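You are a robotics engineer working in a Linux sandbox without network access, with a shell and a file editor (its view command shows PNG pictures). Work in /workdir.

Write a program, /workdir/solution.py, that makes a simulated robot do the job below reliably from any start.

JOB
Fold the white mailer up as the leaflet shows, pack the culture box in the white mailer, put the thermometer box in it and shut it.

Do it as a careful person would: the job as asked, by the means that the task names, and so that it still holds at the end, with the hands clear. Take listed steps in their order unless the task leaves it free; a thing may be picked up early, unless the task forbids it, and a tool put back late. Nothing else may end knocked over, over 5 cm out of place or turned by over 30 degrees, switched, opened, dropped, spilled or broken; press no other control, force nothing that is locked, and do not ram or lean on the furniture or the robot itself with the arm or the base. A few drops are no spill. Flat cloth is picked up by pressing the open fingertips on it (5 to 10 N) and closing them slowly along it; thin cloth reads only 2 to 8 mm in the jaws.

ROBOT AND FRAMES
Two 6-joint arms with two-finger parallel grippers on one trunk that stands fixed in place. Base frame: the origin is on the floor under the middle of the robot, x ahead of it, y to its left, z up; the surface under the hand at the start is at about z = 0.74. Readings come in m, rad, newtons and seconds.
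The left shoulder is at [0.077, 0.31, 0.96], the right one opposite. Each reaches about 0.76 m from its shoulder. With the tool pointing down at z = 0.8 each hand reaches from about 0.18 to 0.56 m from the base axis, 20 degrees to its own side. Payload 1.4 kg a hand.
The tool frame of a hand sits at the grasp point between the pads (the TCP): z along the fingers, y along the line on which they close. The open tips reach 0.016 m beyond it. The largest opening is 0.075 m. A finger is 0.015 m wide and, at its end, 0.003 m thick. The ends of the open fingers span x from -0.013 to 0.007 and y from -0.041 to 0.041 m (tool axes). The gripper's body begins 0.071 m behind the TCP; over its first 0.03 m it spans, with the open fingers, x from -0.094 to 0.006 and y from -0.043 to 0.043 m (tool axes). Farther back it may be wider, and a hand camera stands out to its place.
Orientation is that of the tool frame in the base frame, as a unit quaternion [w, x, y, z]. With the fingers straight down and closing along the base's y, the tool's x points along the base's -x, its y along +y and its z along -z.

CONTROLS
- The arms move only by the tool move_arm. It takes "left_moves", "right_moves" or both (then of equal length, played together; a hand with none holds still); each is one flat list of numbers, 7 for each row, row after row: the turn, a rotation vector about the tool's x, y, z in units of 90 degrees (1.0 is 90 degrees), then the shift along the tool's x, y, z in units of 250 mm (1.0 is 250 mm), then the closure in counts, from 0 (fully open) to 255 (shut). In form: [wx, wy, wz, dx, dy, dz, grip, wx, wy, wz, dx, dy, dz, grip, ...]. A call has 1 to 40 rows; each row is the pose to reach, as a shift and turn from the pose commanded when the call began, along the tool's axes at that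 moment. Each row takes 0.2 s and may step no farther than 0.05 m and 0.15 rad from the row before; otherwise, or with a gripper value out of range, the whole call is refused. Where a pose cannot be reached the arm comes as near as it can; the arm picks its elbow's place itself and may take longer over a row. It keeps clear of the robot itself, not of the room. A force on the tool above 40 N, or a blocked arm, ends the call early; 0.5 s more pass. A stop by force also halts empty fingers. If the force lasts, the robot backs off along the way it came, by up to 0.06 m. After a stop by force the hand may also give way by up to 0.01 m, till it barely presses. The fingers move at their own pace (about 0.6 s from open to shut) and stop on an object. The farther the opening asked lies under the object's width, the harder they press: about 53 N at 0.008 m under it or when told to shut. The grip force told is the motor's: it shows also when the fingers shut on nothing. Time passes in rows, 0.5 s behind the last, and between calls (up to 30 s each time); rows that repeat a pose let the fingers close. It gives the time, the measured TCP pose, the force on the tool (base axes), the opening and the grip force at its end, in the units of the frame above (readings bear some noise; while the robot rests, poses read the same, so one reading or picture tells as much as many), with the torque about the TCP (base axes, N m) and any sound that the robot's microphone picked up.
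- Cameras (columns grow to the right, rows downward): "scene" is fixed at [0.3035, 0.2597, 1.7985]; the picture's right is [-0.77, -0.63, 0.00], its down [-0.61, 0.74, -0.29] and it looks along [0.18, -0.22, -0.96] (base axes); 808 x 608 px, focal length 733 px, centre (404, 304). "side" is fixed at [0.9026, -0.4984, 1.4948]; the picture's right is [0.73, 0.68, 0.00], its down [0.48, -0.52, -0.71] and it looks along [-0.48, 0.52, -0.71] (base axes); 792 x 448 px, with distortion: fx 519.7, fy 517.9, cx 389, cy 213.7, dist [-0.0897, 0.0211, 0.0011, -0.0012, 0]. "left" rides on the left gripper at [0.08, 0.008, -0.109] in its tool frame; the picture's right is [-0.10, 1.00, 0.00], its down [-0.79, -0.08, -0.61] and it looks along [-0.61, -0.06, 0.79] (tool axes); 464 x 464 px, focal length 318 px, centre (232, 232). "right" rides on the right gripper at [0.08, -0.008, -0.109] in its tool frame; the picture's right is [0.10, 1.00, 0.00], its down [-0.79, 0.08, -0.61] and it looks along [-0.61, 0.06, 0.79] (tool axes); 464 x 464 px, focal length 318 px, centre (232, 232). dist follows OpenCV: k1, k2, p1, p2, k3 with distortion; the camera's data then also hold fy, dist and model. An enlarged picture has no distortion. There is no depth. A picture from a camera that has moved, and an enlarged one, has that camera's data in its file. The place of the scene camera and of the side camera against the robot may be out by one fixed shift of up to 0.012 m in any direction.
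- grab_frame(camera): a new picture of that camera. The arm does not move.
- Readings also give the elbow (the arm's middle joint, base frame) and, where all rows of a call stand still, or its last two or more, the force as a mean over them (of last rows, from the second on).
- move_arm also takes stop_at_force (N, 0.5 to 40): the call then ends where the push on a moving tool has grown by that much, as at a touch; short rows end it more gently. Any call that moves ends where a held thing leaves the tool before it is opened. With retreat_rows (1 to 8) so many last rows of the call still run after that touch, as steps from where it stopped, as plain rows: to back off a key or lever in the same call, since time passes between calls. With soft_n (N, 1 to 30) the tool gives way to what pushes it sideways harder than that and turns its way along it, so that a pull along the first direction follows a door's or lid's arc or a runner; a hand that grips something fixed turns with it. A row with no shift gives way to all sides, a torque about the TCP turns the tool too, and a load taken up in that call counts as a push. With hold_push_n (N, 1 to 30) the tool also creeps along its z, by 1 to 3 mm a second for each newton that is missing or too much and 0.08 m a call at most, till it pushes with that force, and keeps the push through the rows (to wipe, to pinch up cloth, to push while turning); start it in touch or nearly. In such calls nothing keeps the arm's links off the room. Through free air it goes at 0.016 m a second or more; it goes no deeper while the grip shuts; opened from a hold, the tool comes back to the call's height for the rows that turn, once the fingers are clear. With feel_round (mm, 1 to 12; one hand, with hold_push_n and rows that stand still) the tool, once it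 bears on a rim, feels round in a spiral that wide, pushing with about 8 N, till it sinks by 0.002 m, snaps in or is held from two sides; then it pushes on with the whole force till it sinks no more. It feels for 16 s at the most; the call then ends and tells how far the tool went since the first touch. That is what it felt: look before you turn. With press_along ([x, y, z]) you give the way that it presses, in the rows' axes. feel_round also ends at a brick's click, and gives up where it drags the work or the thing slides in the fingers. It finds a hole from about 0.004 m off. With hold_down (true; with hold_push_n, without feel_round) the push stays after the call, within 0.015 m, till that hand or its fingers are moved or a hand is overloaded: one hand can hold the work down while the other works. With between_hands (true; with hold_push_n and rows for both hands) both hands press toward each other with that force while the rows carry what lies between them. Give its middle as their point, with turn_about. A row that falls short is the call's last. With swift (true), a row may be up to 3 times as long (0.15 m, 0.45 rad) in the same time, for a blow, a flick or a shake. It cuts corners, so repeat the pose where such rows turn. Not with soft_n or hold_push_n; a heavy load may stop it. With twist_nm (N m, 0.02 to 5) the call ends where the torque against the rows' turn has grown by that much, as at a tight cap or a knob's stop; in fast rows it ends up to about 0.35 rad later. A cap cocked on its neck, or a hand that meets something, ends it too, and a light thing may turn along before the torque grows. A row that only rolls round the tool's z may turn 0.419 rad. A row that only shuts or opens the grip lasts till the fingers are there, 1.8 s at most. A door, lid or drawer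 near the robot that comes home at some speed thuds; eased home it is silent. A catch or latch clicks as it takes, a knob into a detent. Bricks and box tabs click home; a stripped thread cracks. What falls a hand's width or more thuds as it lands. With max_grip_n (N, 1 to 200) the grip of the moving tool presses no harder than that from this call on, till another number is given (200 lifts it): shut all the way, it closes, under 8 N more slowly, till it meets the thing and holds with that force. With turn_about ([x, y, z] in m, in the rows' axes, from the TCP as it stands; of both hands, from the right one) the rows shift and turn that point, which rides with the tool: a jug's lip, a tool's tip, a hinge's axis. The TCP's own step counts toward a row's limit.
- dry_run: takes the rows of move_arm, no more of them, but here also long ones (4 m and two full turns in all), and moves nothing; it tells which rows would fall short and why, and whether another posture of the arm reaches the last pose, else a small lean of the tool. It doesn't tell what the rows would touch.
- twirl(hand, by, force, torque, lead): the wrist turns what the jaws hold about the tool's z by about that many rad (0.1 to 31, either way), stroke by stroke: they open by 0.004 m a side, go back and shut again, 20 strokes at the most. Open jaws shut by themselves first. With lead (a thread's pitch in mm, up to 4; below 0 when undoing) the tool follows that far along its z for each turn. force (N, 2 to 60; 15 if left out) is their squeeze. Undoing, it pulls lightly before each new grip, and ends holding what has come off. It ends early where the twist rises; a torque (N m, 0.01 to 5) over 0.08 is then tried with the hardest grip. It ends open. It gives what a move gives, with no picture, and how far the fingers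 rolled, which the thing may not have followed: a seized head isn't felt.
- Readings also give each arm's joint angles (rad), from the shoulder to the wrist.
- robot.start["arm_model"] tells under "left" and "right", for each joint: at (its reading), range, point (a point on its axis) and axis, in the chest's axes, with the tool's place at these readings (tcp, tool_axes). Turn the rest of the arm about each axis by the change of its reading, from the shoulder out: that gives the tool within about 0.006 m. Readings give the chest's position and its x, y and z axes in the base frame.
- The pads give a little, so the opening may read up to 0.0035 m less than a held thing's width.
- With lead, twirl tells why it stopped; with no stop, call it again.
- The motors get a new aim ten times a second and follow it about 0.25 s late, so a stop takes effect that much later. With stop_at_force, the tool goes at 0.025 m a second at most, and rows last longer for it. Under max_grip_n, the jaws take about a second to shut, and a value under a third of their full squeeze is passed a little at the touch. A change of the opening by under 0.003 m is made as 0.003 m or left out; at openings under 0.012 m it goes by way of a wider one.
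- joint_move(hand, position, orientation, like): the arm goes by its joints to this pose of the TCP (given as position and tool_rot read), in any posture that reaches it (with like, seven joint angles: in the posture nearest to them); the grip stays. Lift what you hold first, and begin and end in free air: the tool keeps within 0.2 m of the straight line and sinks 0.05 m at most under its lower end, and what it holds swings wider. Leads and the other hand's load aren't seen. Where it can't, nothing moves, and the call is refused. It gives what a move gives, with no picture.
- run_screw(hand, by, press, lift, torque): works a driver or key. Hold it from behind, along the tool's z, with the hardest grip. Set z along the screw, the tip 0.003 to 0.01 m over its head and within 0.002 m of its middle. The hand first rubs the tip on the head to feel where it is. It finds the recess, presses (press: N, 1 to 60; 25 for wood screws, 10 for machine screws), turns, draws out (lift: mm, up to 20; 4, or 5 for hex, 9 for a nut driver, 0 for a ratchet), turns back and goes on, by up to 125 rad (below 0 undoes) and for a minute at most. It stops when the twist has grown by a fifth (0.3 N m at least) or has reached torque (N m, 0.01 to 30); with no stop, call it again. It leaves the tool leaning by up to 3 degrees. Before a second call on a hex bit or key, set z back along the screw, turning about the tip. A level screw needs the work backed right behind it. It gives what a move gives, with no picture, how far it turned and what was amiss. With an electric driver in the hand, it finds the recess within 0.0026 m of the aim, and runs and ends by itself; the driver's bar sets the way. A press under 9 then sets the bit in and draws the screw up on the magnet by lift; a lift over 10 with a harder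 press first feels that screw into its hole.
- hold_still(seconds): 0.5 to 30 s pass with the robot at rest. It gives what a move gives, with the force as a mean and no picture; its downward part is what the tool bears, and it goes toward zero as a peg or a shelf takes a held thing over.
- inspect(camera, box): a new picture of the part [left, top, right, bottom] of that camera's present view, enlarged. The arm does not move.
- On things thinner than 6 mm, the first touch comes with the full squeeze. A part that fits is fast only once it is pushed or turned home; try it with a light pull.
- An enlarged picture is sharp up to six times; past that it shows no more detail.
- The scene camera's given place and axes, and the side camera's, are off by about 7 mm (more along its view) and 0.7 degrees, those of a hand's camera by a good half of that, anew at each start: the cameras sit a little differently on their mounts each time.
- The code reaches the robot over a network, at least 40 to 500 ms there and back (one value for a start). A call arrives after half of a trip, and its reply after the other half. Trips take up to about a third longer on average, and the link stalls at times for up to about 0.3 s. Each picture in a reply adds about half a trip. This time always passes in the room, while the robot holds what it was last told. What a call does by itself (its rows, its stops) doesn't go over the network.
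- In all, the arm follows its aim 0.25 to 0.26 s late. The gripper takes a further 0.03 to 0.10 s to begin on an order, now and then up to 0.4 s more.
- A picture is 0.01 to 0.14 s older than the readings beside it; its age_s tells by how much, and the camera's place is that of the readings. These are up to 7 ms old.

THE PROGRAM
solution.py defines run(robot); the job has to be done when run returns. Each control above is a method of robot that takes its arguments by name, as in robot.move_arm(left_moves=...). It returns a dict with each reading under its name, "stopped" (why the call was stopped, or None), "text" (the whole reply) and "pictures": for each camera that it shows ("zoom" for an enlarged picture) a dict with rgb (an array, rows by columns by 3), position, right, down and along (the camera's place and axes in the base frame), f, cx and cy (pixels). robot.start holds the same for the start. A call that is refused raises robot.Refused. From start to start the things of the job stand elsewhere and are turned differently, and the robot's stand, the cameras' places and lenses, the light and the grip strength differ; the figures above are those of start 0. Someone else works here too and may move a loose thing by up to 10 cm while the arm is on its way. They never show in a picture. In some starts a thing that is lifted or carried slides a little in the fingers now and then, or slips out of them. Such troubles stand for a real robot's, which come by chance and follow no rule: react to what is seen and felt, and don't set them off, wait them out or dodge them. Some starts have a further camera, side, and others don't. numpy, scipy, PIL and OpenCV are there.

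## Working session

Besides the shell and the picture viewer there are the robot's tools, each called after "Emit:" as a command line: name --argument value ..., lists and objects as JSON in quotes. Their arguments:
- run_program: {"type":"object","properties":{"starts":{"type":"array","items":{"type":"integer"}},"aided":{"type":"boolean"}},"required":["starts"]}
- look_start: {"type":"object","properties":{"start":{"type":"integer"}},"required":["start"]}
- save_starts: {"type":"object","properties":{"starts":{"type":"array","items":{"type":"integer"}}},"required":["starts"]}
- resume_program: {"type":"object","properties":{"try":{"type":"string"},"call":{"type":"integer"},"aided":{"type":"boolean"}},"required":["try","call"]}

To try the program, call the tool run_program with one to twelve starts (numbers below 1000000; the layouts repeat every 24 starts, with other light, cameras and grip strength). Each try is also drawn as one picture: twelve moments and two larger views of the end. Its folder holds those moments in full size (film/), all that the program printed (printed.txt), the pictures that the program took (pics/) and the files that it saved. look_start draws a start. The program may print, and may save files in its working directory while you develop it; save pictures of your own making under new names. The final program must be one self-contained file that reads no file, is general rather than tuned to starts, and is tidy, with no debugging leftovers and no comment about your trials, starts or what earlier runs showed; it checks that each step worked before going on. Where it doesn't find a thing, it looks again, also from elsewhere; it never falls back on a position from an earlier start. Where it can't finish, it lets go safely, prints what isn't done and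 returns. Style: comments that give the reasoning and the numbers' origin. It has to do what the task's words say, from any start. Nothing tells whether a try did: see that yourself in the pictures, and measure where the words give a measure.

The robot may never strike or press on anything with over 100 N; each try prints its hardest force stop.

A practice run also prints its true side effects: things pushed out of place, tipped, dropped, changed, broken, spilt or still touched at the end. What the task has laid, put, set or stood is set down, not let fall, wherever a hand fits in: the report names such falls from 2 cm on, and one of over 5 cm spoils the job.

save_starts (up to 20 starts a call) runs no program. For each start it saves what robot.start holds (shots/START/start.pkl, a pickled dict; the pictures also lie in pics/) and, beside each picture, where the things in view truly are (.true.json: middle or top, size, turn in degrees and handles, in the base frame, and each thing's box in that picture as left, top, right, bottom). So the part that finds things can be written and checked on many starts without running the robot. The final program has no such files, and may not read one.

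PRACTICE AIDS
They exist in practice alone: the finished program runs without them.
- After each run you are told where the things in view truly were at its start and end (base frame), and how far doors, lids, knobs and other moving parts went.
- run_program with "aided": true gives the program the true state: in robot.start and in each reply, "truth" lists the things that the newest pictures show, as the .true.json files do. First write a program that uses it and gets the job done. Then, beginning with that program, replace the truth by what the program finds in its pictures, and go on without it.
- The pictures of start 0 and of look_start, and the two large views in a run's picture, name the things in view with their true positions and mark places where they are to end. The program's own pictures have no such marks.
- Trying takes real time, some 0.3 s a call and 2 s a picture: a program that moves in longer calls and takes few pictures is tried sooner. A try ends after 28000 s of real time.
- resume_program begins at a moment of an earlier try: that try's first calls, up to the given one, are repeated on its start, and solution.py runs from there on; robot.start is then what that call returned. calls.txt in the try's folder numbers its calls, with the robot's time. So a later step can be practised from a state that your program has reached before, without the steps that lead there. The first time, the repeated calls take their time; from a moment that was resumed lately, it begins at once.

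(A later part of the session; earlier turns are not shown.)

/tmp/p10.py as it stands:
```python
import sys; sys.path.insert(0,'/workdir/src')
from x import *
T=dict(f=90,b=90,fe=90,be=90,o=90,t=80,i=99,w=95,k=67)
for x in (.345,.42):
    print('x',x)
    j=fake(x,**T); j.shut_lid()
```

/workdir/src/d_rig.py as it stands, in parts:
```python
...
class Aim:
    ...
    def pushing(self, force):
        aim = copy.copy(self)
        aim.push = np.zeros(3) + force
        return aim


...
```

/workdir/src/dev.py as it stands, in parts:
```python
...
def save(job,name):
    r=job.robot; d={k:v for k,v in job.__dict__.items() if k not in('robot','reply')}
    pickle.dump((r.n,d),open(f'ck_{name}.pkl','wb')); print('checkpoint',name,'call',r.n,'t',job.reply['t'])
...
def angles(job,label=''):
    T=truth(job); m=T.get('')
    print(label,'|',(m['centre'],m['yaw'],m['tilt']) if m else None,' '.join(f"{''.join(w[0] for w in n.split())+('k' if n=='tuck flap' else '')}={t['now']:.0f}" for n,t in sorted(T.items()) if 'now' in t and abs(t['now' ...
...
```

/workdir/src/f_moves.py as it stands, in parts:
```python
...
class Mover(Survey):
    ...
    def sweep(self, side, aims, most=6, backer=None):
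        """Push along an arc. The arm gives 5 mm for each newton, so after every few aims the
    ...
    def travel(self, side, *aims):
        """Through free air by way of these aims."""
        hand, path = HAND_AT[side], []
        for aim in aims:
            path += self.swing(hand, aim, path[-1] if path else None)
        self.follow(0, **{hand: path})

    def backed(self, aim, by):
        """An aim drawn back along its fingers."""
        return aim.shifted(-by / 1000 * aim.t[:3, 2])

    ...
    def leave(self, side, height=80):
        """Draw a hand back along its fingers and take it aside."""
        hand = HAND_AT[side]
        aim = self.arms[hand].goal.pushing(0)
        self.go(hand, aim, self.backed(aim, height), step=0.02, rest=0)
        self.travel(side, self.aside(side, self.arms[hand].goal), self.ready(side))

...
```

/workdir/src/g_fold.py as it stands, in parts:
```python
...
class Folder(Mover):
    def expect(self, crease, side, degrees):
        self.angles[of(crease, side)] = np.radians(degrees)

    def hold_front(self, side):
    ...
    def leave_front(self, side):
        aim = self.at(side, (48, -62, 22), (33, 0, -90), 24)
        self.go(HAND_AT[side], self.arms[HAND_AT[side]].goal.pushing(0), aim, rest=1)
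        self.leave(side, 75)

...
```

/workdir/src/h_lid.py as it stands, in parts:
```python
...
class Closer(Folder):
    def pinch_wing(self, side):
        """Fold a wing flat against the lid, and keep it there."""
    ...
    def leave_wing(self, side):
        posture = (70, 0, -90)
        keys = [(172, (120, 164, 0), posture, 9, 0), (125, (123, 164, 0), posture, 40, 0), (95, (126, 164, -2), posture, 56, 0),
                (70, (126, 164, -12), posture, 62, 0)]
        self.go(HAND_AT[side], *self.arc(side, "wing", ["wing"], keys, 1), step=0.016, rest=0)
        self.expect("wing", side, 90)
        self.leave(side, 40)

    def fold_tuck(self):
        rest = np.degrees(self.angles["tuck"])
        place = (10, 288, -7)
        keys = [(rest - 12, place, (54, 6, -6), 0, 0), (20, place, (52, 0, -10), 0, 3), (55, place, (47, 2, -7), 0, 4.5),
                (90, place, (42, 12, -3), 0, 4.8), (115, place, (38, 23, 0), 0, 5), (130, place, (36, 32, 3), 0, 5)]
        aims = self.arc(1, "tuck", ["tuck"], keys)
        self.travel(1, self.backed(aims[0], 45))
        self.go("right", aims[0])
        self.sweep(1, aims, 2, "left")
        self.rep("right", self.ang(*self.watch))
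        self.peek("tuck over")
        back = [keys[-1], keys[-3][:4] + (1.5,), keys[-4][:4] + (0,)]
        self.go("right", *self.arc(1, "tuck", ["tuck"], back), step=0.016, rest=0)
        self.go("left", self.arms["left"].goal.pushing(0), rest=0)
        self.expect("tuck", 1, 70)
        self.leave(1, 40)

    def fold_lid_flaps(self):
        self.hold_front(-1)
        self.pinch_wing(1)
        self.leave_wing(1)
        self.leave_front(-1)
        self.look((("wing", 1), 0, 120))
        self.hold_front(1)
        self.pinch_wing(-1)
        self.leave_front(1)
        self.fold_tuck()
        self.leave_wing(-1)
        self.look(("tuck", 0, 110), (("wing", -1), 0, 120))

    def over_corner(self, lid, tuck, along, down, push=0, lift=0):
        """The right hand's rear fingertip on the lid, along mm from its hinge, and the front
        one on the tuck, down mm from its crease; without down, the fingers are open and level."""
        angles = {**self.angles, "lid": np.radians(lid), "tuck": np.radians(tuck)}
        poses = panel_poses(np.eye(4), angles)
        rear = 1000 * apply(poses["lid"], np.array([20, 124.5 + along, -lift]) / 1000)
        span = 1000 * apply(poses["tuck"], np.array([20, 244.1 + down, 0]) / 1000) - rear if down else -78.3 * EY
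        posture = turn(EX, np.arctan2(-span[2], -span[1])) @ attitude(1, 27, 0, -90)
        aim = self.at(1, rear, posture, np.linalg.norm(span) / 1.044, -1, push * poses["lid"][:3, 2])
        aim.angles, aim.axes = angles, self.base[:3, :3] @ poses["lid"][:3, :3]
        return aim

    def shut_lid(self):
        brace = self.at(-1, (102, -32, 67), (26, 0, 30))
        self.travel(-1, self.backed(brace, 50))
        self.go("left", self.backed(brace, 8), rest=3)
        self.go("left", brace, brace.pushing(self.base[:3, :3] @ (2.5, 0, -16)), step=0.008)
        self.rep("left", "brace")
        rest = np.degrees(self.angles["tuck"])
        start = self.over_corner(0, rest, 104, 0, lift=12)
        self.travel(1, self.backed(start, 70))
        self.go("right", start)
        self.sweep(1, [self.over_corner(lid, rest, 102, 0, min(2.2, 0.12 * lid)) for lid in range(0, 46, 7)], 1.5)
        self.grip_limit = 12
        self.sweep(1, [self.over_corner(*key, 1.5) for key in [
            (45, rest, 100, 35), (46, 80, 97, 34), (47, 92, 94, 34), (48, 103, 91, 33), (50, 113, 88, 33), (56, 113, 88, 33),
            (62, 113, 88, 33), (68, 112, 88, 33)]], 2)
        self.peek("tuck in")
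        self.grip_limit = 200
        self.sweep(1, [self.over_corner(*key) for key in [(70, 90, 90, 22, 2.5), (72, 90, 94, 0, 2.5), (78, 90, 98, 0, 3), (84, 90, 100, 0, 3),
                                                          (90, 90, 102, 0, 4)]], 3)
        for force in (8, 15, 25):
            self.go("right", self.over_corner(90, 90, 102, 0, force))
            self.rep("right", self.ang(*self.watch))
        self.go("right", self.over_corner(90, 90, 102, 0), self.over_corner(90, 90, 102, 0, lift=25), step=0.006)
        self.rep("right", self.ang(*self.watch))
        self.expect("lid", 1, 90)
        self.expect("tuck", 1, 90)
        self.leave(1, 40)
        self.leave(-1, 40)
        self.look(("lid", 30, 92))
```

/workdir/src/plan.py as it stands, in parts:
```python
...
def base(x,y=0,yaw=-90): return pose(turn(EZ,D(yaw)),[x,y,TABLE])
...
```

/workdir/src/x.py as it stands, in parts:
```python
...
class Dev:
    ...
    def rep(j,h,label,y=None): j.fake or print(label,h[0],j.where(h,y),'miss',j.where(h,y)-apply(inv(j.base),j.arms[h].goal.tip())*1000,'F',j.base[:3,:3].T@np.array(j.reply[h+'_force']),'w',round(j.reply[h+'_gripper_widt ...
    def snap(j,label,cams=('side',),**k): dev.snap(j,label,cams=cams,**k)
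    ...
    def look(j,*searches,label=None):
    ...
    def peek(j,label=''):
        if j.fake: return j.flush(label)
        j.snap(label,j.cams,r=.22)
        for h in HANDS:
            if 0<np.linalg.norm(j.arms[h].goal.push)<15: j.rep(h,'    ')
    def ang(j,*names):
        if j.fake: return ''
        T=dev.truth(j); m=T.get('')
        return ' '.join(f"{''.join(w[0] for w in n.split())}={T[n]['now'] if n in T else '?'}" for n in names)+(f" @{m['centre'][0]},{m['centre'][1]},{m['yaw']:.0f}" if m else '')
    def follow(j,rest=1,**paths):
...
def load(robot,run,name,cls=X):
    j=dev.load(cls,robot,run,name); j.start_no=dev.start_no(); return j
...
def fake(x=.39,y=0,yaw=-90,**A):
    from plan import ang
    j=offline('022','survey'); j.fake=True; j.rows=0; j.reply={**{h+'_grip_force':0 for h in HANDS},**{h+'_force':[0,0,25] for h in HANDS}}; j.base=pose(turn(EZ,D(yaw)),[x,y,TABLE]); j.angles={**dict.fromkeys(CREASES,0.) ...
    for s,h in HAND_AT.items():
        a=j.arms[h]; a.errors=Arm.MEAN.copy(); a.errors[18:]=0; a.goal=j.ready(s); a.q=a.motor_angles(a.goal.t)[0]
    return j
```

Emit:
resume_program --try "runs/049_start12" --call 442 --aided true

```text
start 12: the program ran to its end; ended at 835 s after 31 calls; force stops 0; side effects: kit box lid is still touched; kit box flap is still touched; picture: runs/050_start12/film.png
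truly, at the start (base frame, m): white mailer middle [0.395, 0.006, 0.741], turned -90.0 degrees; culture box middle [0.415, 0.313, 0.749], turned 2.0 degrees; white mailer inside top [0.399, 0.006, 0.743], turned -90.0 degrees; thermometer box middle [0.505, -0.293, 0.749], turned -89.0 degrees; white mailer right front ear middle [0.304, -0.122, 0.741], turned to -0.0 degrees (shut 90.0, open 0.0); white mailer left inner wall middle [0.395, 0.21, 0.741], turned to 0.0 degrees (shut 90.0, open 0.0); white mailer left wall top middle [0.395, 0.175, 0.741], turned to 0.0 degrees (shut 90.0, open 0.0); white mailer left outer wall middle [0.395, 0.141, 0.741], turned to 0.0 degrees (shut 90.0, open 0.0); white mailer right outer wall middle [0.396, -0.129, 0.741], turned to 0.0 degrees (shut 90.0, open 0.0); white mailer left front ear middle [0.303, 0.133, 0.741], turned to -0.0 degrees (shut 90.0, open 0.0); white mailer right wall top middle [0.396, -0.164, 0.741], turned to 0.0 degrees (shut 90.0, open 0.0); white mailer front wall middle [0.303, 0.005, 0.741], turned to 0.0 degrees (shut 90.0, open 0.0); white mailer right inner wall middle [0.396, -0.199, 0.741], turned to 0.0 degrees (shut 90.0, open 0.0); white mailer left back ear middle [0.487, 0.133, 0.741], turned to 0.0 degrees (shut 90.0, open 0.0); white mailer right back ear middle [0.487, -0.121, 0.741], turned to 0.0 degrees (shut 90.0, open 0.0); white mailer back wall middle [0.488, 0.006, 0.741], turned to -0.0 degrees (shut 90.0, open 0.0)
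truly, at the end (base frame, m): white mailer middle [0.322, -0.167, 0.782], turned -135.0 degrees; culture box middle [0.415, 0.313, 0.749], turned 2.0 degrees; white mailer inside top [0.325, -0.169, 0.78], turned -135.0 degrees; thermometer box middle [0.505, -0.293, 0.749], turned -89.0 degrees; white mailer tuck flap middle [0.398, -0.242, 0.924], turned to 56.9 degrees (shut 90.0, open 0.0); white mailer lid middle [0.398, -0.241, 0.845], turned to 23.6 degrees (shut 90.0, open 0.0); white mailer right lid wing middle [0.318, -0.29, 0.854], turned to 92.7 degrees (shut 90.0, open 0.0); white mailer left lid wing middle [0.444, -0.165, 0.853], turned to 103.1 degrees (shut 90.0, open 0.0); white mailer right wall top middle [0.282, -0.267, 0.829], turned to 80.7 degrees (shut 90.0, open 0.0); white mailer front wall middle [0.304, -0.148, 0.846], turned to 89.8 degrees (shut 90.0, open 0.0); white mailer right inner wall middle [0.27, -0.25, 0.806], turned to 98.5 degrees (shut 90.0, open 0.0); white mailer back wall middle [0.37, -0.214, 0.765], turned to 89.8 degrees (shut 90.0, open 0.0); white mailer right outer wall middle [0.264, -0.255, 0.805], turned to 89.6 degrees (shut 90.0, open 0.0); white mailer left wall top middle [0.423, -0.125, 0.829], turned to 79.9 degrees (shut 90.0, open 0.0); white mailer left inner wall middle [0.406, -0.113, 0.807], turned to 99.3 degrees (shut 90.0, open 0.0); white mailer left front ear middle [0.389, -0.091, 0.827], turned to 89.6 degrees (shut 90.0, open 0.0)
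truly, parts that move: white mailer right front ear turns from 90 (shut) to 0 (open) degrees: -0 at the start, -0 to -0 on the way, -0 at the end; white mailer left inner wall turns from 90 (shut) to 0 (open) degrees: 0 at the start, 0 to 99.3 on the way, 99.3 at the end; white mailer left wall top turns from 90 (shut) to 0 (open) degrees: 0 at the start, 0 to 79.9 on the way, 79.9 at the end; white mailer left outer wall turns from 90 (shut) to 0 (open) degrees: 0 at the start, 0 to 90.4 on the way, 89.6 at the end; white mailer right outer wall turns from 90 (shut) to 0 (open) degrees: 0 at the start, 0 to 89.6 on the way, 89.6 at the end; white mailer left front ear turns from 90 (shut) to 0 (open) degrees: -0 at the start, -0 to 89.6 on the way, 89.6 at the end; white mailer right wall top turns from 90 (shut) to 0 (open) degrees: 0 at the start, 0 to 80.8 on the way, 80.7 at the end; white mailer front wall turns from 90 (shut) to 0 (open) degrees: 0 at the start, 0 to 91.2 on the way, 89.8 at the end
 0.   0.8] miss [ 3.6 -4.4 -2.7] F [ 2.1 -0.6  5.1]
    rlw=93.0 llw=103.4 l=12.6 tf=66.8 @0.402,-0.014,-97 push [-0.1  0.8  2.6] miss [ 9.  -2.   3.7] F [-0.2  1.3  4.4]
    rlw=92.9 llw=103.3 l=3.2 tf=66.4 @0.365,-0.014,-103 push [-0.9  0.8  2.4] miss [ 4.5 -0.3 -0.6] F [0.6 1.4 2.8]
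    rlw=92.9 llw=103.3 l=2.0 tf=66.5 @0.34,-0.008,-99 push [-1.4  0.5  2.6] miss [ 1.9  0.4 16.1] F [1.1 2.9 2.2]
    rlw=92.9 llw=103.3 l=2.0 tf=66.5 @0.34,-0.008,-99 push [-0.8  1.   1.4] miss [ 0.4  2.3 11.2] F [1.1 2.  1.7]
    rlw=92.9 llw=103.2 l=1.2 tf=75.0 @0.344,-0.008,-101 push [-0.   0.   1.5] miss [ 6.   3.6 12.7] F [ 1.1 -0.   0.9]
    rlw=92.9 llw=103.2 l=1.5 tf=87.9 @0.343,-0.008,-100 push [-0.4 -0.4  0.7] miss [8.5 3.  2.1] F [ 0.3 -0.7  3.7]
    rlw=92.9 llw=103.2 l=2.4 tf=100.4 @0.343,-0.007,-99 push [-1.2 -1.6  1.2] miss [ -2.3   0.5 -20.6] F [-0.7 -2.6  4.7]
    rlw=92.9 llw=103.2 l=24.0 tf=115.2 @0.345,-0.007,-99 push [-0.9 -1.6  2.2] miss [ -3.8 -10.2 -40.6] F [-3.1 -7.  11.1]
    rlw=92.9 llw=103.2 l=25.7 tf=114.8 @0.345,-0.007,-99 push [-0.8 -0.7  3.2] miss [ -3.7 -10.2 -39.8] F [-2.5 -6.2 11.3]
tuck in | ([0.345, -0.007, 0.755], -99.0, 13) bw=90 lbe=90 liw=99 llw=103 low=90 lwt=80 l=26 rbe=90 riw=98 rlw=93 rwt=81 tfk=115
     r [ 16.3   2.6 130.9] miss [-3.7 23.8 33.5] F [ 2.5 -1.8 12.8] w 56.6 11.8
    rlw=92.8 llw=103.2 l=15.9 tf=79.3 @0.371,-0.005,-88 push [-0.   0.   2.5] miss [-13.6 -19.2 -28.8] F [-0.2 -2.3  6.4]
    rlw=92.8 llw=103.2 l=19.6 tf=77.8 @0.369,-0.006,-87 push [0.6 1.2 4.6] miss [-12.2 -28.8 -40.7] F [-3.2 -4.3 20.7]
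    rlw=92.8 llw=103.2 l=50.8 tf=74.8 @0.375,-0.006,-87 push [-0.1  0.4  7. ] miss [-12.3 -53.7 -38.3] F [-3.   2.8 14.9]
    rlw=92.8 llw=103.2 l=52.7 tf=74.8 @0.375,-0.006,-87 push [0.1 2.2 6.1] miss [-11.9 -54.1 -36.7] F [ 0.1  2.7 15. ]
rlw=92.8 llw=103.2 l=53.4 tf=74.8 @0.375,-0.006,-87 r [  7.8  12.9 102.3] miss [-12.2  54.5  38.1] F [-0.1  2.  16.6] w 74.9 1.3
rlw=92.8 llw=103.2 l=57.0 tf=74.9 @0.375,-0.005,-87 r [10.  12.9 95.4] miss [-10.   54.5  31.2] F [ 2.7  1.7 20.6] w 74.9 0.6
rlw=92.8 llw=103.2 l=60.0 tf=74.9 @0.375,-0.005,-87 r [11.5 14.4 91. ] miss [-8.5 56.  26.9] F [ 2.3  0.9 28.5] w 74.9 1.2
rlw=92.8 llw=103.2 l=22.8 tf=75.0 @0.36,-0.01,-86 r [  8.7 -13.6 112.9] miss [-11.3  28.5  23.7] F [-0.6  0.4  2.1] w 74.9 1.5
shut_lid99 | 0.18 moved 4,14,-2.7 front=92 back=90 lid=89(24!) tuck=90(57!) oR=88 tR=81 iR=98 feR=90 beR=90 wR=93 oL=88 tL=79 iL=99 feL=90 beL=90 wL=104
checkpoint shut call 473 t 834.2
```

```bash
cd /workdir; cut -c1-170 runs/050*/printed.txt | head -20
```

```text
brace l [-105.7  -32.8   62.1] miss [-3.7 -0.8 -4.9] F [-3.1  1.9 20.5] w 0.0 40.4
    rlw=93.0 llw=103.5 l=6.5 tf=66.8 @0.418,-0.006,-88 push [-0.   0.   0.8] miss [ 3.6 -4.4 -2.7] F [ 2.1 -0.6  5.1]
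    rlw=93.0 llw=103.4 l=12.6 tf=66.8 @0.402,-0.014,-97 push [-0.1  0.8  2.6] miss [ 9.  -2.   3.7] F [-0.2  1.3  4.4]
    rlw=92.9 llw=103.3 l=3.2 tf=66.4 @0.365,-0.014,-103 push [-0.9  0.8  2.4] miss [ 4.5 -0.3 -0.6] F [0.6 1.4 2.8]
    rlw=92.9 llw=103.3 l=2.0 tf=66.5 @0.34,-0.008,-99 push [-1.4  0.5  2.6] miss [ 1.9  0.4 16.1] F [1.1 2.9 2.2]
    rlw=92.9 llw=103.3 l=2.0 tf=66.5 @0.34,-0.008,-99 push [-0.8  1.   1.4] miss [ 0.4  2.3 11.2] F [1.1 2.  1.7]
    rlw=92.9 llw=103.2 l=1.2 tf=75.0 @0.344,-0.008,-101 push [-0.   0.   1.5] miss [ 6.   3.6 12.7] F [ 1.1 -0.   0.9]
    rlw=92.9 llw=103.2 l=1.5 tf=87.9 @0.343,-0.008,-100 push [-0.4 -0.4  0.7] miss [8.5 3.  2.1] F [ 0.3 -0.7  3.7]
    rlw=92.9 llw=103.2 l=2.4 tf=100.4 @0.343,-0.007,-99 push [-1.2 -1.6  1.2] miss [ -2.3   0.5 -20.6] F [-0.7 -2.6  4.7]
    rlw=92.9 llw=103.2 l=24.0 tf=115.2 @0.345,-0.007,-99 push [-0.9 -1.6  2.2] miss [ -3.8 -10.2 -40.6] F [-3.1 -7.  11.1]
    rlw=92.9 llw=103.2 l=25.7 tf=114.8 @0.345,-0.007,-99 push [-0.8 -0.7  3.2] miss [ -3.7 -10.2 -39.8] F [-2.5 -6.2 11.3]
tuck in | ([0.345, -0.007, 0.755], -99.0, 13) bw=90 lbe=90 liw=99 llw=103 low=90 lwt=80 l=26 rbe=90 riw=98 rlw=93 rwt=81 tfk=115
     r [ 16.3   2.6 130.9] miss [-3.7 23.8 33.5] F [ 2.5 -1.8 12.8] w 56.6 11.8
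    rlw=92.8 llw=103.2 l=15.9 tf=79.3 @0.371,-0.005,-88 push [-0.   0.   2.5] miss [-13.6 -19.2 -28.8] F [-0.2 -2.3  6.4]
    rlw=92.8 llw=103.2 l=19.6 tf=77.8 @0.369,-0.006,-87 push [0.6 1.2 4.6] miss [-12.2 -28.8 -40.7] F [-3.2 -4.3 20.7]
    rlw=92.8 llw=103.2 l=50.8 tf=74.8 @0.375,-0.006,-87 push [-0.1  0.4  7. ] miss [-12.3 -53.7 -38.3] F [-3.   2.8 14.9]
    rlw=92.8 llw=103.2 l=52.7 tf=74.8 @0.375,-0.006,-87 push [0.1 2.2 6.1] miss [-11.9 -54.1 -36.7] F [ 0.1  2.7 15. ]
rlw=92.8 llw=103.2 l=53.4 tf=74.8 @0.375,-0.006,-87 r [  7.8  12.9 102.3] miss [-12.2  54.5  38.1] F [-0.1  2.  16.6] w 74.9 1.3
rlw=92.8 llw=103.2 l=57.0 tf=74.9 @0.375,-0.005,-87 r [10.  12.9 95.4] miss [-10.   54.5  31.2] F [ 2.7  1.7 20.6] w 74.9 0.6
rlw=92.8 llw=103.2 l=60.0 tf=74.9 @0.375,-0.005,-87 r [11.5 14.4 91. ] miss [-8.5 56.  26.9] F [ 2.3  0.9 28.5] w 74.9 1.2
```

```bash
cd /workdir; python - <<'E'
s=open('/workdir/src/h_lid.py').read()
s=s.replace('(102, -32, 67), (26, 0, 30)','(101, -3, 67), (26, 0, 30)').replace('brace.pushing(self.base[:3, :3] @ (2.5, 0, -16))','brace.pushing(self.base[:3, :3] @ (3.5, 0, -24))')
s=s.replace('''        self.rep("left", "brace")
''','''        self.rep("left", "brace")
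        self.fake or self.snap("brace", ("left", "scene"), r=.15)
''').replace('np.array([20, ','np.array([-5, ')
open('/workdir/src/h_lid.py','w').write(s)
E
python /tmp/p10.py
```

```text
x 0.345
-- tuck in l:wing-=4(rail shut_lid82 lid21)
-- shut_lid100 
x 0.42
-- tuck in l:wing-=4(rail shut_lid82 lid21)
-- shut_lid100 
```

Emit:
resume_program --try "runs/049_start12" --call 442 --aided true

```text
start 12: the program ran to its end; ended at 834 s after 33 calls; force stops 0; side effects: none; picture: runs/051_start12/film.png
truly, at the start (base frame, m): white mailer middle [0.395, 0.006, 0.741], turned -90.0 degrees; culture box middle [0.415, 0.313, 0.749], turned 2.0 degrees; white mailer inside top [0.399, 0.006, 0.743], turned -90.0 degrees; thermometer box middle [0.505, -0.293, 0.749], turned -89.0 degrees; white mailer right front ear middle [0.304, -0.122, 0.741], turned to -0.0 degrees (shut 90.0, open 0.0); white mailer left inner wall middle [0.395, 0.21, 0.741], turned to 0.0 degrees (shut 90.0, open 0.0); white mailer left wall top middle [0.395, 0.175, 0.741], turned to 0.0 degrees (shut 90.0, open 0.0); white mailer left outer wall middle [0.395, 0.141, 0.741], turned to 0.0 degrees (shut 90.0, open 0.0); white mailer right outer wall middle [0.396, -0.129, 0.741], turned to 0.0 degrees (shut 90.0, open 0.0); white mailer left front ear middle [0.303, 0.133, 0.741], turned to -0.0 degrees (shut 90.0, open 0.0); white mailer right wall top middle [0.396, -0.164, 0.741], turned to 0.0 degrees (shut 90.0, open 0.0); white mailer front wall middle [0.303, 0.005, 0.741], turned to 0.0 degrees (shut 90.0, open 0.0); white mailer right inner wall middle [0.396, -0.199, 0.741], turned to 0.0 degrees (shut 90.0, open 0.0); white mailer left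 back ear middle [0.487, 0.133, 0.741], turned to 0.0 degrees (shut 90.0, open 0.0); white mailer right back ear middle [0.487, -0.121, 0.741], turned to 0.0 degrees (shut 90.0, open 0.0); white mailer back wall middle [0.488, 0.006, 0.741], turned to -0.0 degrees (shut 90.0, open 0.0)
truly, at the end (base frame, m): white mailer middle [0.418, -0.007, 0.741], turned -88.0 degrees; culture box middle [0.415, 0.313, 0.749], turned 2.0 degrees; white mailer inside top [0.422, -0.007, 0.743], turned -88.0 degrees; thermometer box middle [0.505, -0.293, 0.749], turned -89.0 degrees; white mailer right lid wing middle [0.418, -0.098, 0.82], turned to 93.0 degrees (shut 90.0, open 0.0); white mailer right wall top middle [0.421, -0.107, 0.805], turned to 80.7 degrees (shut 90.0, open 0.0); white mailer left wall top middle [0.415, 0.093, 0.805], turned to 80.0 degrees (shut 90.0, open 0.0); white mailer left lid wing middle [0.413, 0.079, 0.82], turned to 103.2 degrees (shut 90.0, open 0.0); white mailer right outer wall middle [0.421, -0.11, 0.773], turned to 89.6 degrees (shut 90.0, open 0.0); white mailer left outer wall middle [0.415, 0.096, 0.773], turned to 89.6 degrees (shut 90.0, open 0.0); white mailer right inner wall middle [0.421, -0.103, 0.775], turned to 98.5 degrees (shut 90.0, open 0.0); white mailer left inner wall middle [0.415, 0.089, 0.775], turned to 99.3 degrees (shut 90.0, open 0.0); white mailer tuck flap middle [0.353, -0.009, 0.865], turned to 50.5 degrees (shut 90.0, open 0.0); white mailer lid middle [0.429, -0.007, 0.839], turned to 54.4 degrees (shut 90.0, open 0.0); white mailer front wall middle [0.357, -0.009, 0.773], turned to 90.8 degrees (shut 90.0, open 0.0); white mailer back wall middle [0.479, -0.005, 0.773], turned to 91.0 degrees (shut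 90.0, open 0.0)
truly, parts that move: white mailer right front ear turns from 90 (shut) to 0 (open) degrees: -0 at the start, -0 to 89.6 on the way, 89.6 at the end; white mailer left inner wall turns from 90 (shut) to 0 (open) degrees: 0 at the start, 0 to 99.3 on the way, 99.3 at the end; white mailer left wall top turns from 90 (shut) to 0 (open) degrees: 0 at the start, 0 to 80 on the way, 80 at the end; white mailer left outer wall turns from 90 (shut) to 0 (open) degrees: 0 at the start, 0 to 90.4 on the way, 89.6 at the end; white mailer right outer wall turns from 90 (shut) to 0 (open) degrees: 0 at the start, 0 to 89.6 on the way, 89.6 at the end; white mailer left front ear turns from 90 (shut) to 0 (open) degrees: -0 at the start, -0 to 90.1 on the way, 89.6 at the end; white mailer right wall top turns from 90 (shut) to 0 (open) degrees: 0 at the start, 0 to 80.8 on the way, 80.7 at the end; white mailer front wall turns from 90 (shut) to 0 (open) degrees: 0 at the start, 0 to 91.2 on the way, 90.8 at the end
8,-0.006,-88 push [-0.   0.   0.8] miss [ 3.4 -5.  -3. ] F [1.8 0.2 5.4]
    rlw=93.0 llw=103.4 l=21.5 tf=66.8 @0.418,-0.006,-88 push [-0.1  0.9  2.7] miss [ 3.7 -5.2 -0.4] F [1.2 1.1 4.9]
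    rlw=93.0 llw=103.4 l=37.3 tf=66.8 @0.418,-0.006,-88 push [-0.1  1.4  2.7] miss [ 3.5 -4.1  2.8] F [1.3 2.9 5.2]
    rlw=93.0 llw=103.3 l=44.2 tf=66.8 @0.418,-0.006,-88 push [-0.1  1.5  2.3] miss [ 2.5 -1.9  1.7] F [0.5 2.8 4.7]
    rlw=93.0 llw=103.3 l=44.2 tf=66.8 @0.418,-0.006,-88 push [-0.2  1.5  2.2] miss [ 2.5 -1.9  1.7] F [1.1 2.1 3.4]
    rlw=93.0 llw=103.3 l=48.7 tf=75.8 @0.418,-0.006,-88 push [-0.   0.   1.5] miss [0.3 1.9 4.8] F [1.2 1.6 3.2]
    rlw=93.0 llw=103.3 l=55.3 tf=86.6 @0.418,-0.006,-88 push [ 0.  -0.2  1.2] miss [ 0.8  6.3 10. ] F [ 1.  -1.2  3.2]
    rlw=93.0 llw=103.3 l=66.5 tf=89.6 @0.418,-0.006,-88 push [-0.2 -1.5  0.8] miss [ 1.8  6.7 14.1] F [ 0.4 -2.5  1.1]
    rlw=93.0 llw=103.3 l=77.4 tf=86.9 @0.418,-0.006,-88 push [-0.3 -1.8  0.7] miss [ 0.7  7.8 12.8] F [ -2.9 -10.1   4.5]
    rlw=93.0 llw=103.3 l=77.5 tf=86.9 @0.418,-0.006,-88 push [-0.2 -1.9  0.9] miss [ 0.5  7.7 12.6] F [-1.7 -9.   4.9]
tuck in | ([0.418, -0.006, 0.741], -88.0, 0) fw=91 lfe=90 liw=99 llw=103 low=90 lwt=80 l=78 riw=98 rlw=93 row=90 rwt=81 tfk=87
     r [ -4.5 -33.   88.4] miss [  0.5 -11.8  -9. ] F [ 1.7 -6.7  7.8] w 35.5 10.4
    rlw=93.0 llw=103.3 l=74.9 tf=66.6 @0.418,-0.007,-88 push [-0.   0.   2.5] miss [ 0.4 -4.   1.2] F [-1.6 -1.4  0.4]
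    rlw=93.0 llw=103.2 l=85.6 tf=60.5 @0.418,-0.007,-88 push [0.2 0.9 2.3] miss [ 3.9 -0.2 -0.2] F [-1.5  0.4  5.3]
    rlw=93.0 llw=103.2 l=86.8 tf=45.8 @0.418,-0.007,-88 push [-0.2  0.8  3.7] miss [ 4.  -3.1 -7.7] F [-3.1 -0.7 15.3]
    rlw=93.0 llw=103.2 l=87.0 tf=43.1 @0.418,-0.007,-88 push [-1.4  0.2  6.2] miss [ 4.3 -3.  -7.3] F [-4.  -0.3 15.8]
rlw=93.0 llw=103.2 l=87.1 tf=40.7 @0.418,-0.007,-88 r [  0.4 -38.7  70.4] miss [5.4 2.9 6.2] F [ 2.3 -3.  18.9] w 74.5 0.1
rlw=93.0 llw=103.2 l=87.2 tf=36.9 @0.418,-0.007,-88 r [  2.8 -40.9  67.5] miss [7.8 0.7 3.3] F [ 3.7 -3.1 25.9] w 74.5 0.1
rlw=93.0 llw=103.2 l=87.5 tf=30.5 @0.418,-0.007,-88 r [  5.7 -43.8  61.7] miss [10.7 -2.2 -2.5] F [ 4.1 -2.6 33.3] w 74.5 0.1
rlw=93.0 llw=103.2 l=76.6 tf=50.1 @0.418,-0.007,-88 r [ -3.2 -35.9  90.6] miss [1.8 6.2 1.4] F [ 0.1  1.3 -0.8] w 74.9 0.3
shut_lid100 | 0.67 moved -0,-0,0.0 front=91 back=91 lid=52 tuck=86(50!) oR=88 tR=74(81!) iR=99 feR=88 beR=95 wR=91 oL=90 tL=75(80!) iL=100 feL=90 beL=89 wL=102
checkpoint shut call 475 t 833.8
```

```bash
cd /workdir; python - <<'E'
s=open('/workdir/src/h_lid.py').read()
i=s.index('    def fold_tuck(self)'); k=s.index('    def over_corner')
s=s[:i]+'''    def fold_tuck(self):
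        posture = (70, 0, -90)
        around = self.at(-1, (72, 56, 101), posture, 44)
        self.travel(-1, self.backed(around, 90))
        self.go("left", around, step=0.016)
        self.go("left", self.at(-1, (72, 61.5, 101), posture), rest=3)
        rest = np.degrees(self.angles["tuck"])
        place, posture = (-5, 286, -3), (42, 0, -90)
        keys = [(rest - 14, place, (55, 8, -90), 0, 0), (rest, place, (55, 8, -90), 0, 1), (20, place, (52, 5, -90), 18, 4.5),
                (55, place, (46, 0, -90), 44, 5.5), (90, (-5, 284, -3), posture, 52, 5), (125, (-5, 282, -1), posture, 36, 3),
                (150, (-5, 280, 0), posture, 23, 0)]
        aims = self.arc(1, "tuck", ["tuck"], [keys[0]] + [key for key in keys[1:] if key[0] >= rest], 1)
        self.travel(1, self.backed(aims[0], 40))
        self.go("right", aims[0])
        self.sweep(1, aims, 2, "left")
        self.expect("tuck", 1, 172)
        self.follow(8, right=[self.at(1, (-5, 59, 150), posture)], left=[self.arms["left"].goal.pushing(0)])
        self.rep("right", self.ang(*self.watch))
        self.peek("tuck over")
        keys = [(172, keys[-1][1], posture, 9, 0), (125, keys[-2][1], posture, 42, 0), (85, (-5, 284, -8), posture, 58, 0)]
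        self.go("right", *self.arc(1, "tuck", ["tuck"], keys, 1), step=0.016, rest=0)
        self.expect("tuck", 1, 98)
        self.leave(1, 20)
        self.go("left", around, rest=1)
        self.leave(-1, 90)
        self.look(("tuck", 0, 120))

    def fold_wing(self, side):
        self.hold_front(-side)
        self.pinch_wing(side)
        self.leave_wing(side)
        self.leave_front(-side)
        self.look((("wing", side), 0, 120))

'''+s[k:]
s=s.replace('''(45, rest, 100, 35), (46, 80, 97, 34), (47, 92, 94, 34), (48, 103, 91, 33), (50, 113, 88, 33), (56, 113, 88, 33),
            (62, 113, 88, 33), (68, 112, 88, 33)]], 2)''','''(43, rest - 15, 92, 36), (43, rest, 88, 35), (43, 107, 86, 35), (44, 114, 86, 35), (50, 114, 86, 35), (56, 114, 86, 35),
            (62, 114, 86, 34), (68, 112, 87, 33)]], 2)''').replace('self.over_corner(lid, rest, 102, 0, min(2.2, 0.12 * lid)) for lid in range(0, 46, 7)','self.over_corner(lid, rest, 96, 0, min(2.4, 0.12 * lid)) for lid in range(0, 46, 7)').replace('self.over_corner(0, rest, 104, 0, lift=12)','self.over_corner(0, rest, 96, 0, lift=10)').replace('(101, -3, 67), (26, 0, 30)','(101, -3, 67), (29, 0, 35)')
s=s.replace('''        self.fake or self.snap("brace", ("left", "scene"), r=.15)\n''','')
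open('/workdir/src/h_lid.py','w').write(s)
E
cat > /tmp/p10.py <<'E'
import sys; sys.path.insert(0,'/workdir/src')
from x import *
T=dict(f=90,b=90,fe=90,be=90,o=90,t=80,i=99,wR=18)
for x in (.345,.41):
    print('x',x)
    j=fake(x,**T); j.fold_tuck(); j.fold_wing(1); j.fold_wing(-1); j.shut_lid()
E
python /tmp/p10.py
```

```text
x 0.345
-- tuck over l:wing-=-2(rail fold_tuck33 ); r:tuck=-4(f+1 fold_tuck43 tuck7); l:tuck=2(f-1 <module>6 ); r:lid=-3(f-1 <module>6 )
-- fold_tuck54 l:tuck=2(f-1 fold_tuck49 ); l:wing-=-2(rail fold_tuck49 )
-- fold_wing61 r:lid=-4(f-1 pinch_wing18 ); r:wing+=-4(f-1 pinch_wing18 )
-- fold_wing61 l:wing-=-4(f-1 pinch_wing15 ); l:lid=-4(f+1 pinch_wing18 )
-- tuck in r:tuck=1(f-1 shut_lid85 )
-- shut_lid103 
x 0.41
-- tuck over l:wing-=-2(rail fold_tuck33 ); r:tuck=-4(f+1 fold_tuck43 tuck7); l:tuck=2(f-1 <module>6 ); r:lid=-3(f-1 <module>6 )
-- fold_tuck54 l:tuck=2(f-1 fold_tuck49 ); l:wing-=-2(rail fold_tuck49 )
-- fold_wing61 r:lid=-4(f-1 pinch_wing18 ); r:wing+=-4(f-1 pinch_wing18 )
-- fold_wing61 l:wing-=-4(f-1 pinch_wing15 ); l:lid=-4(f+1 pinch_wing18 )
-- tuck in r:tuck=1(f-1 shut_lid85 )
-- shut_lid103 
```

```bash
cd /workdir; python - <<'E'
s=open('/workdir/src/h_lid.py').read()
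s=s.replace('''        posture = (70, 0, -90)
        around = self.at(-1, (72, 56, 101), posture, 44)''','''        posture = (73, 0, -90)
        around = self.at(-1, (77, 56, 101), posture, 44)''').replace('(72, 61.5, 101)','(77, 61.5, 101)').replace('(-5, 286, -3)','(-12, 286, -3)').replace('(-5, 28','(-12, 28').replace('(-5, 59, 150)','(-12, 59, 150)')
open('/workdir/src/h_lid.py','w').write(s)
E
python /tmp/p10.py | grep -v fold_wing
cat > solution.py <<'E'
import sys; sys.path.insert(0,'/workdir/src')
from x import *
def run(robot):
    j=load(robot,'048','sides'); j.cams=('side',); j.verbose=True
    j.watch=('lid','tuck flap')
    j.fold_tuck(); dev.save(j,'tuck'); j.verbose=False
    j.watch=('right lid wing','left lid wing','lid','tuck flap')
    j.fold_wing(1); j.fold_wing(-1); dev.save(j,'flaps'); j.verbose=True
    j.watch=('lid','tuck flap')
    j.shut_lid()
E
```

```text
x 0.345
-- tuck over r:tuck=-4(f+1 fold_tuck43 tuck7); r:lid=-3(f-1 <module>6 )
-- fold_tuck54 l:wing-=4(rail fold_tuck52 )
-- tuck in r:tuck=1(f-1 shut_lid85 )
-- shut_lid103 
x 0.41
-- tuck over r:tuck=-4(f+1 fold_tuck43 tuck7); r:lid=-3(f-1 <module>6 )
-- fold_tuck54 l:wing-=4(rail fold_tuck52 )
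-- tuck in r:tuck=1(f-1 shut_lid85 )
-- shut_lid103 
```

Emit:
resume_program --try "runs/048_start12" --call 364 --aided true

```text
start 12: the program crashed; ended at 822 s after 99 calls; force stops 0; side effects: kit box lid is still touched; kit box left roll is still touched; kit box flap is still touched; picture: runs/052_start12/film.png
truly, at the start (base frame, m): white mailer middle [0.395, 0.006, 0.741], turned -90.0 degrees; culture box middle [0.415, 0.313, 0.749], turned 2.0 degrees; white mailer inside top [0.399, 0.006, 0.743], turned -90.0 degrees; thermometer box middle [0.505, -0.293, 0.749], turned -89.0 degrees; white mailer right front ear middle [0.304, -0.122, 0.741], turned to -0.0 degrees (shut 90.0, open 0.0); white mailer left inner wall middle [0.395, 0.21, 0.741], turned to 0.0 degrees (shut 90.0, open 0.0); white mailer left wall top middle [0.395, 0.175, 0.741], turned to 0.0 degrees (shut 90.0, open 0.0); white mailer left outer wall middle [0.395, 0.141, 0.741], turned to 0.0 degrees (shut 90.0, open 0.0); white mailer right outer wall middle [0.396, -0.129, 0.741], turned to 0.0 degrees (shut 90.0, open 0.0); white mailer left front ear middle [0.303, 0.133, 0.741], turned to -0.0 degrees (shut 90.0, open 0.0); white mailer right wall top middle [0.396, -0.164, 0.741], turned to 0.0 degrees (shut 90.0, open 0.0); white mailer front wall middle [0.303, 0.005, 0.741], turned to 0.0 degrees (shut 90.0, open 0.0); white mailer right inner wall middle [0.396, -0.199, 0.741], turned to 0.0 degrees (shut 90.0, open 0.0); white mailer left back ear middle [0.487, 0.133, 0.741], turned to 0.0 degrees (shut 90.0, open 0.0); white mailer right back ear middle [0.487, -0.121, 0.741], turned to 0.0 degrees (shut 90.0, open 0.0);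 white mailer back wall middle [0.488, 0.006, 0.741], turned to -0.0 degrees (shut 90.0, open 0.0)
truly, at the end (base frame, m): white mailer middle [0.414, 0.003, 0.741], turned -88.0 degrees; culture box middle [0.415, 0.313, 0.749], turned 2.0 degrees; white mailer inside top [0.418, 0.004, 0.743], turned -88.0 degrees; thermometer box middle [0.505, -0.293, 0.749], turned -89.0 degrees; white mailer left wall top middle [0.41, 0.103, 0.805], turned to 79.9 degrees (shut 90.0, open 0.0); white mailer tuck flap middle [0.424, 0.004, 0.942], turned to -17.1 degrees (shut 90.0, open 0.0); white mailer left lid wing middle [0.425, 0.095, 0.851], turned to 92.7 degrees (shut 90.0, open 0.0); white mailer left outer wall middle [0.41, 0.106, 0.773], turned to 90.4 degrees (shut 90.0, open 0.0); white mailer left inner wall middle [0.41, 0.099, 0.775], turned to 99.3 degrees (shut 90.0, open 0.0); white mailer left front ear middle [0.376, 0.102, 0.772], turned to 90.1 degrees (shut 90.0, open 0.0); white mailer left back ear middle [0.443, 0.105, 0.771], turned to 90.1 degrees (shut 90.0, open 0.0); white mailer lid middle [0.451, 0.005, 0.86], turned to 21.9 degrees (shut 90.0, open 0.0); white mailer right lid wing middle [0.432, -0.087, 0.851], turned to 92.4 degrees (shut 90.0, open 0.0); white mailer front wall middle [0.353, 0.001, 0.773], turned to 90.4 degrees (shut 90.0, open 0.0); white mailer back wall middle [0.475, 0.006, 0.773], turned to 91.2 degrees (shut 90.0, open 0.0); white mailer right wall top middle [0.418, -0.097, 0.805], turned to 80.7 degrees (shut 90.0, open 0.0)
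truly, parts that move: white mailer right front ear turns from 90 (shut) to 0 (open) degrees: -0 at the start, -0 to 89.6 on the way, 89.6 at the end; white mailer left inner wall turns from 90 (shut) to 0 (open) degrees: 0 at the start, 0 to 99.3 on the way, 99.3 at the end; white mailer left wall top turns from 90 (shut) to 0 (open) degrees: 0 at the start, 0 to 79.9 on the way, 79.9 at the end; white mailer left outer wall turns from 90 (shut) to 0 (open) degrees: 0 at the start, 0 to 90.4 on the way, 90.4 at the end; white mailer right outer wall turns from 90 (shut) to 0 (open) degrees: 0 at the start, 0 to 89.6 on the way, 89.6 at the end; white mailer left front ear turns from 90 (shut) to 0 (open) degrees: -0 at the start, -0 to 90.1 on the way, 90.1 at the end; white mailer right wall top turns from 90 (shut) to 0 (open) degrees: 0 at the start, 0 to 80.8 on the way, 80.7 at the end; white mailer front wall turns from 90 (shut) to 0 (open) degrees: 0 at the start, 0 to 91.2 on the way, 90.4 at the end
[-1.7  0.  -0.1] F [-2.9 -3.   1.8] w 20.7 0.8
rlw=? llw=172.0 l=-0.0 tf=? @0.414,0.004,-88 l [-70.7  61.  103.6] miss [-4.7  3.  -0.4] F [-4.6  0.6  3.9] w 5.1 51.7
fold_wing61 | 0.88 moved -0,1,-0.3 front=91 back=89 tuck=-8 oR=89 tR=75(81!) iR=98 feR=88 beR=89 wR=92 oL=89 tL=73(80!) iL=98 feL=88 beL=94(90!) wL=93
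checkpoint flaps call 453 t 800.5
brace l [-105.7   -6.3   59.3] miss [-4.7 -3.3 -7.7] F [-4.1  3.2 27.3] w 0.0 38.3
    l=5.1 tf=-6.8 @0.414,0.004,-88 push [-0.   0.   0.8] miss [ 8.4 10.4 -7.7] F [-1.1 -4.1  3. ]
    l=11.3 tf=-10.0 @0.414,0.003,-88 push [-0.8 -1.3  2.5] miss [  8.4   9.8 -12.8] F [-2.6 -5.9  6.3]
    l=17.0 tf=-13.9 @0.414,0.003,-88 push [-0.8 -1.2  2.7] miss [  8.2   7.2 -27.8] F [-2.1 -4.3  7.9]
    l=21.6 tf=-16.7 @0.414,0.003,-88 push [-0.7 -1.1  3.1] miss [  7.2   5.5 -32.4] F [-2.1 -6.   9.7]
    l=21.9 tf=-17.1 @0.414,0.003,-88 push [-0.7 -1.   3.3] miss [  7.5   5.2 -31.8] F [-3.1 -5.   7.2]
!! reach -0.96 ('right', 15) of 18 call 464
Traceback (most recent call last):
  File "solution.py", line 10, in run
    j.shut_lid()
    ~~~~~~~~~~^^
  File "/workdir/src/h_lid.py", line 87, in shut_lid
    self.sweep(1, [self.over_corner(*key, 1.5) for key in [
    ~~~~~~~~~~^^^^^^^^^^^^^^^^^^^^^^^^^^^^^^^^^^^^^^^^^^^^^
  File "/workdir/src/f_moves.py", line 80, in sweep
    self.follow(**paths)
    ~~~~~~~~~~~^^^^^^^^^
  File "/workdir/src/x.py", line 65, in follow
    if not j.fake: return super().follow(rest,**paths)
                          ~~~~~~~~~~~~~~^^^^^^^^^^^^^^
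  File "/workdir/src/d_rig.py", line 197, in follow
    wanted = {hand: self.commands(self.arms[hand], path) for hand, path in paths.items()}
                    ~~~~~~~~~~~~~^^^^^^^^^^^^^^^^^^^^^^^
  File "/workdir/src/d_rig.py", line 183, in commands
    raise Trouble("the %s hand cannot reach %s" % (arm.hand, np.round(aim.tip(), 3)))
d_rig.Trouble: the right hand cannot reach [0.4 0.  0.9]
```

```bash
cd /workdir; cut -c1-170 runs/052*/printed.txt | head -24
```

```text
    l=-0.2 tf=-5.3 @0.409,0.007,-87 push [ 0.  -0.   0.5] miss [-0.4  0.2  4.2] F [ 1.3 -3.   2.4]
    l=-0.2 tf=-1.4 @0.41,0.008,-87 push [-0.3 -0.2  1.6] miss [-0.9 -4.4  9.1] F [-1.7  1.5 -3.6]
    l=1.1 tf=-1.5 @0.414,0.009,-88 push [-0.2  0.1  3.2] miss [-0.1 -3.1 21.1] F [-1.3 -0.2 -4.4]
    l=1.1 tf=-3.5 @0.414,0.009,-88 push [-0.1  0.2  2.9] miss [ 0.4  3.6 18.5] F [-1.4 -2.1 -4.3]
    l=1.1 tf=-6.2 @0.414,0.008,-87 push [-0.2 -0.1  3.3] miss [ 1.4  9.3 12.8] F [-2.3 -5.5 -2.7]
    l=1.2 tf=-10.5 @0.413,0.008,-87 push [-0.4 -0.7  3.6] miss [1.6 8.9 6.5] F [-2.  -6.3  3.2]
    l=1.3 tf=-14.3 @0.411,0.007,-86 push [-0.6 -1.2  3.7] miss [ 1.6  2.3 -2.6] F [-1.1 -4.2  5.2]
    l=1.2 tf=-14.8 @0.41,0.006,-85 push [-1.  -1.4  4.1] miss [  0.3  -3.1 -10.2] F [-4.2 -8.4  6.3]
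    l=-0.5 tf=-15.1 @0.41,0.006,-85 push [-1.5 -1.3  4.7] miss [ 0.6 -4.1 -3.4] F [-0.2 -0.1  3.3]
    l=-0.6 tf=-15.5 @0.408,0.006,-84 push [-1.6 -0.8  4.3] miss [ 0.1 -9.3 -2.7] F [-1.6 -0.7  8. ]
    l=-0.6 tf=-15.5 @0.408,0.005,-84 push [-1.6 -0.1  3.5] miss [-1.8 -8.4 -2.9] F [-0.6  0.3  6.7]
    l=0.5 tf=-14.5 @0.407,0.005,-84 push [-1.3  0.5  2.1] miss [-3.3 -8.9 -2.8] F [-3.6 -2.3  8.9]
    l=0.4 tf=-14.8 @0.407,0.005,-84 push [-1.   1.   1.4] miss [-3.5 -8.5 -3.3] F [-1.2 -0.   9.1]
    l=0.4 tf=-14.9 @0.407,0.005,-84 push [-0.7  1.2  1.4] miss [-3.5 -8.5 -3.2] F [-1.7  1.7  7.4]
l=0.4 tf=-21.0 @0.407,0.005,-84 r [-15.8  60.7 160.2] miss [-3.8  1.7 10.2] F [ 1.9 -7.1  3. ] w 0.0 36.3
tuck over | ([0.407, 0.005, 0.747], -84.0, 4) bw=90 fw=90 lbe=90 lfe=90 liw=99 llw=-2 low=90 lwt=80 rlw=18 rwt=81 tfk=-21
fold_tuck54 | 0.87 moved 3,9,1.2 front=91 back=90 tuck=-7 oR=89 tR=68(81!) iR=96 feR=87 beR=88 wR=18 oL=89 tL=66(80!) iL=97 feL=87 beL=90
checkpoint tuck call 394 t 701.7
holding l [-51.5 -63.   18.4] miss [-3.5 -1.5 -3.6] F [-0.9 -2.5 22.9] w 2.0 52.1
rlw=144.5 llw=? l=-1.6 tf=? @0.413,0.003,-87 r [ 72.9  47.6 103.5] miss [ 4.   0.7 -0.9] F [ 3.2 -3.5  0.4] w 19.1 0.7
rlw=172.0 llw=? l=-0.2 tf=? @0.413,0.003,-87 r [ 72.1  61.9 103.6] miss [ 6.1  3.9 -0.4] F [4.  0.4 2.7] w 5.1 51.8
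fold_wing61 | 0.88 moved 0,1,0.4 front=91 back=89 tuck=-7 oR=89 tR=69(81!) iR=96 feR=88 beR=88 wR=92 oL=89 tL=67(80!) iL=96 feL=88 beL=88
holding r [ 51.5 -61.6  19.1] miss [ 3.5 -0.1 -2.9] F [ 2.8 -3.8 25. ] w 2.0 52.5
rlw=? llw=145.8 l=-1.7 tf=? @0.414,0.004,-88 l [-70.5  48.2 104.3] miss [-1.7  0.  -0.1] F [-2.9 -3.   1.8] w 20.7 0.8
```

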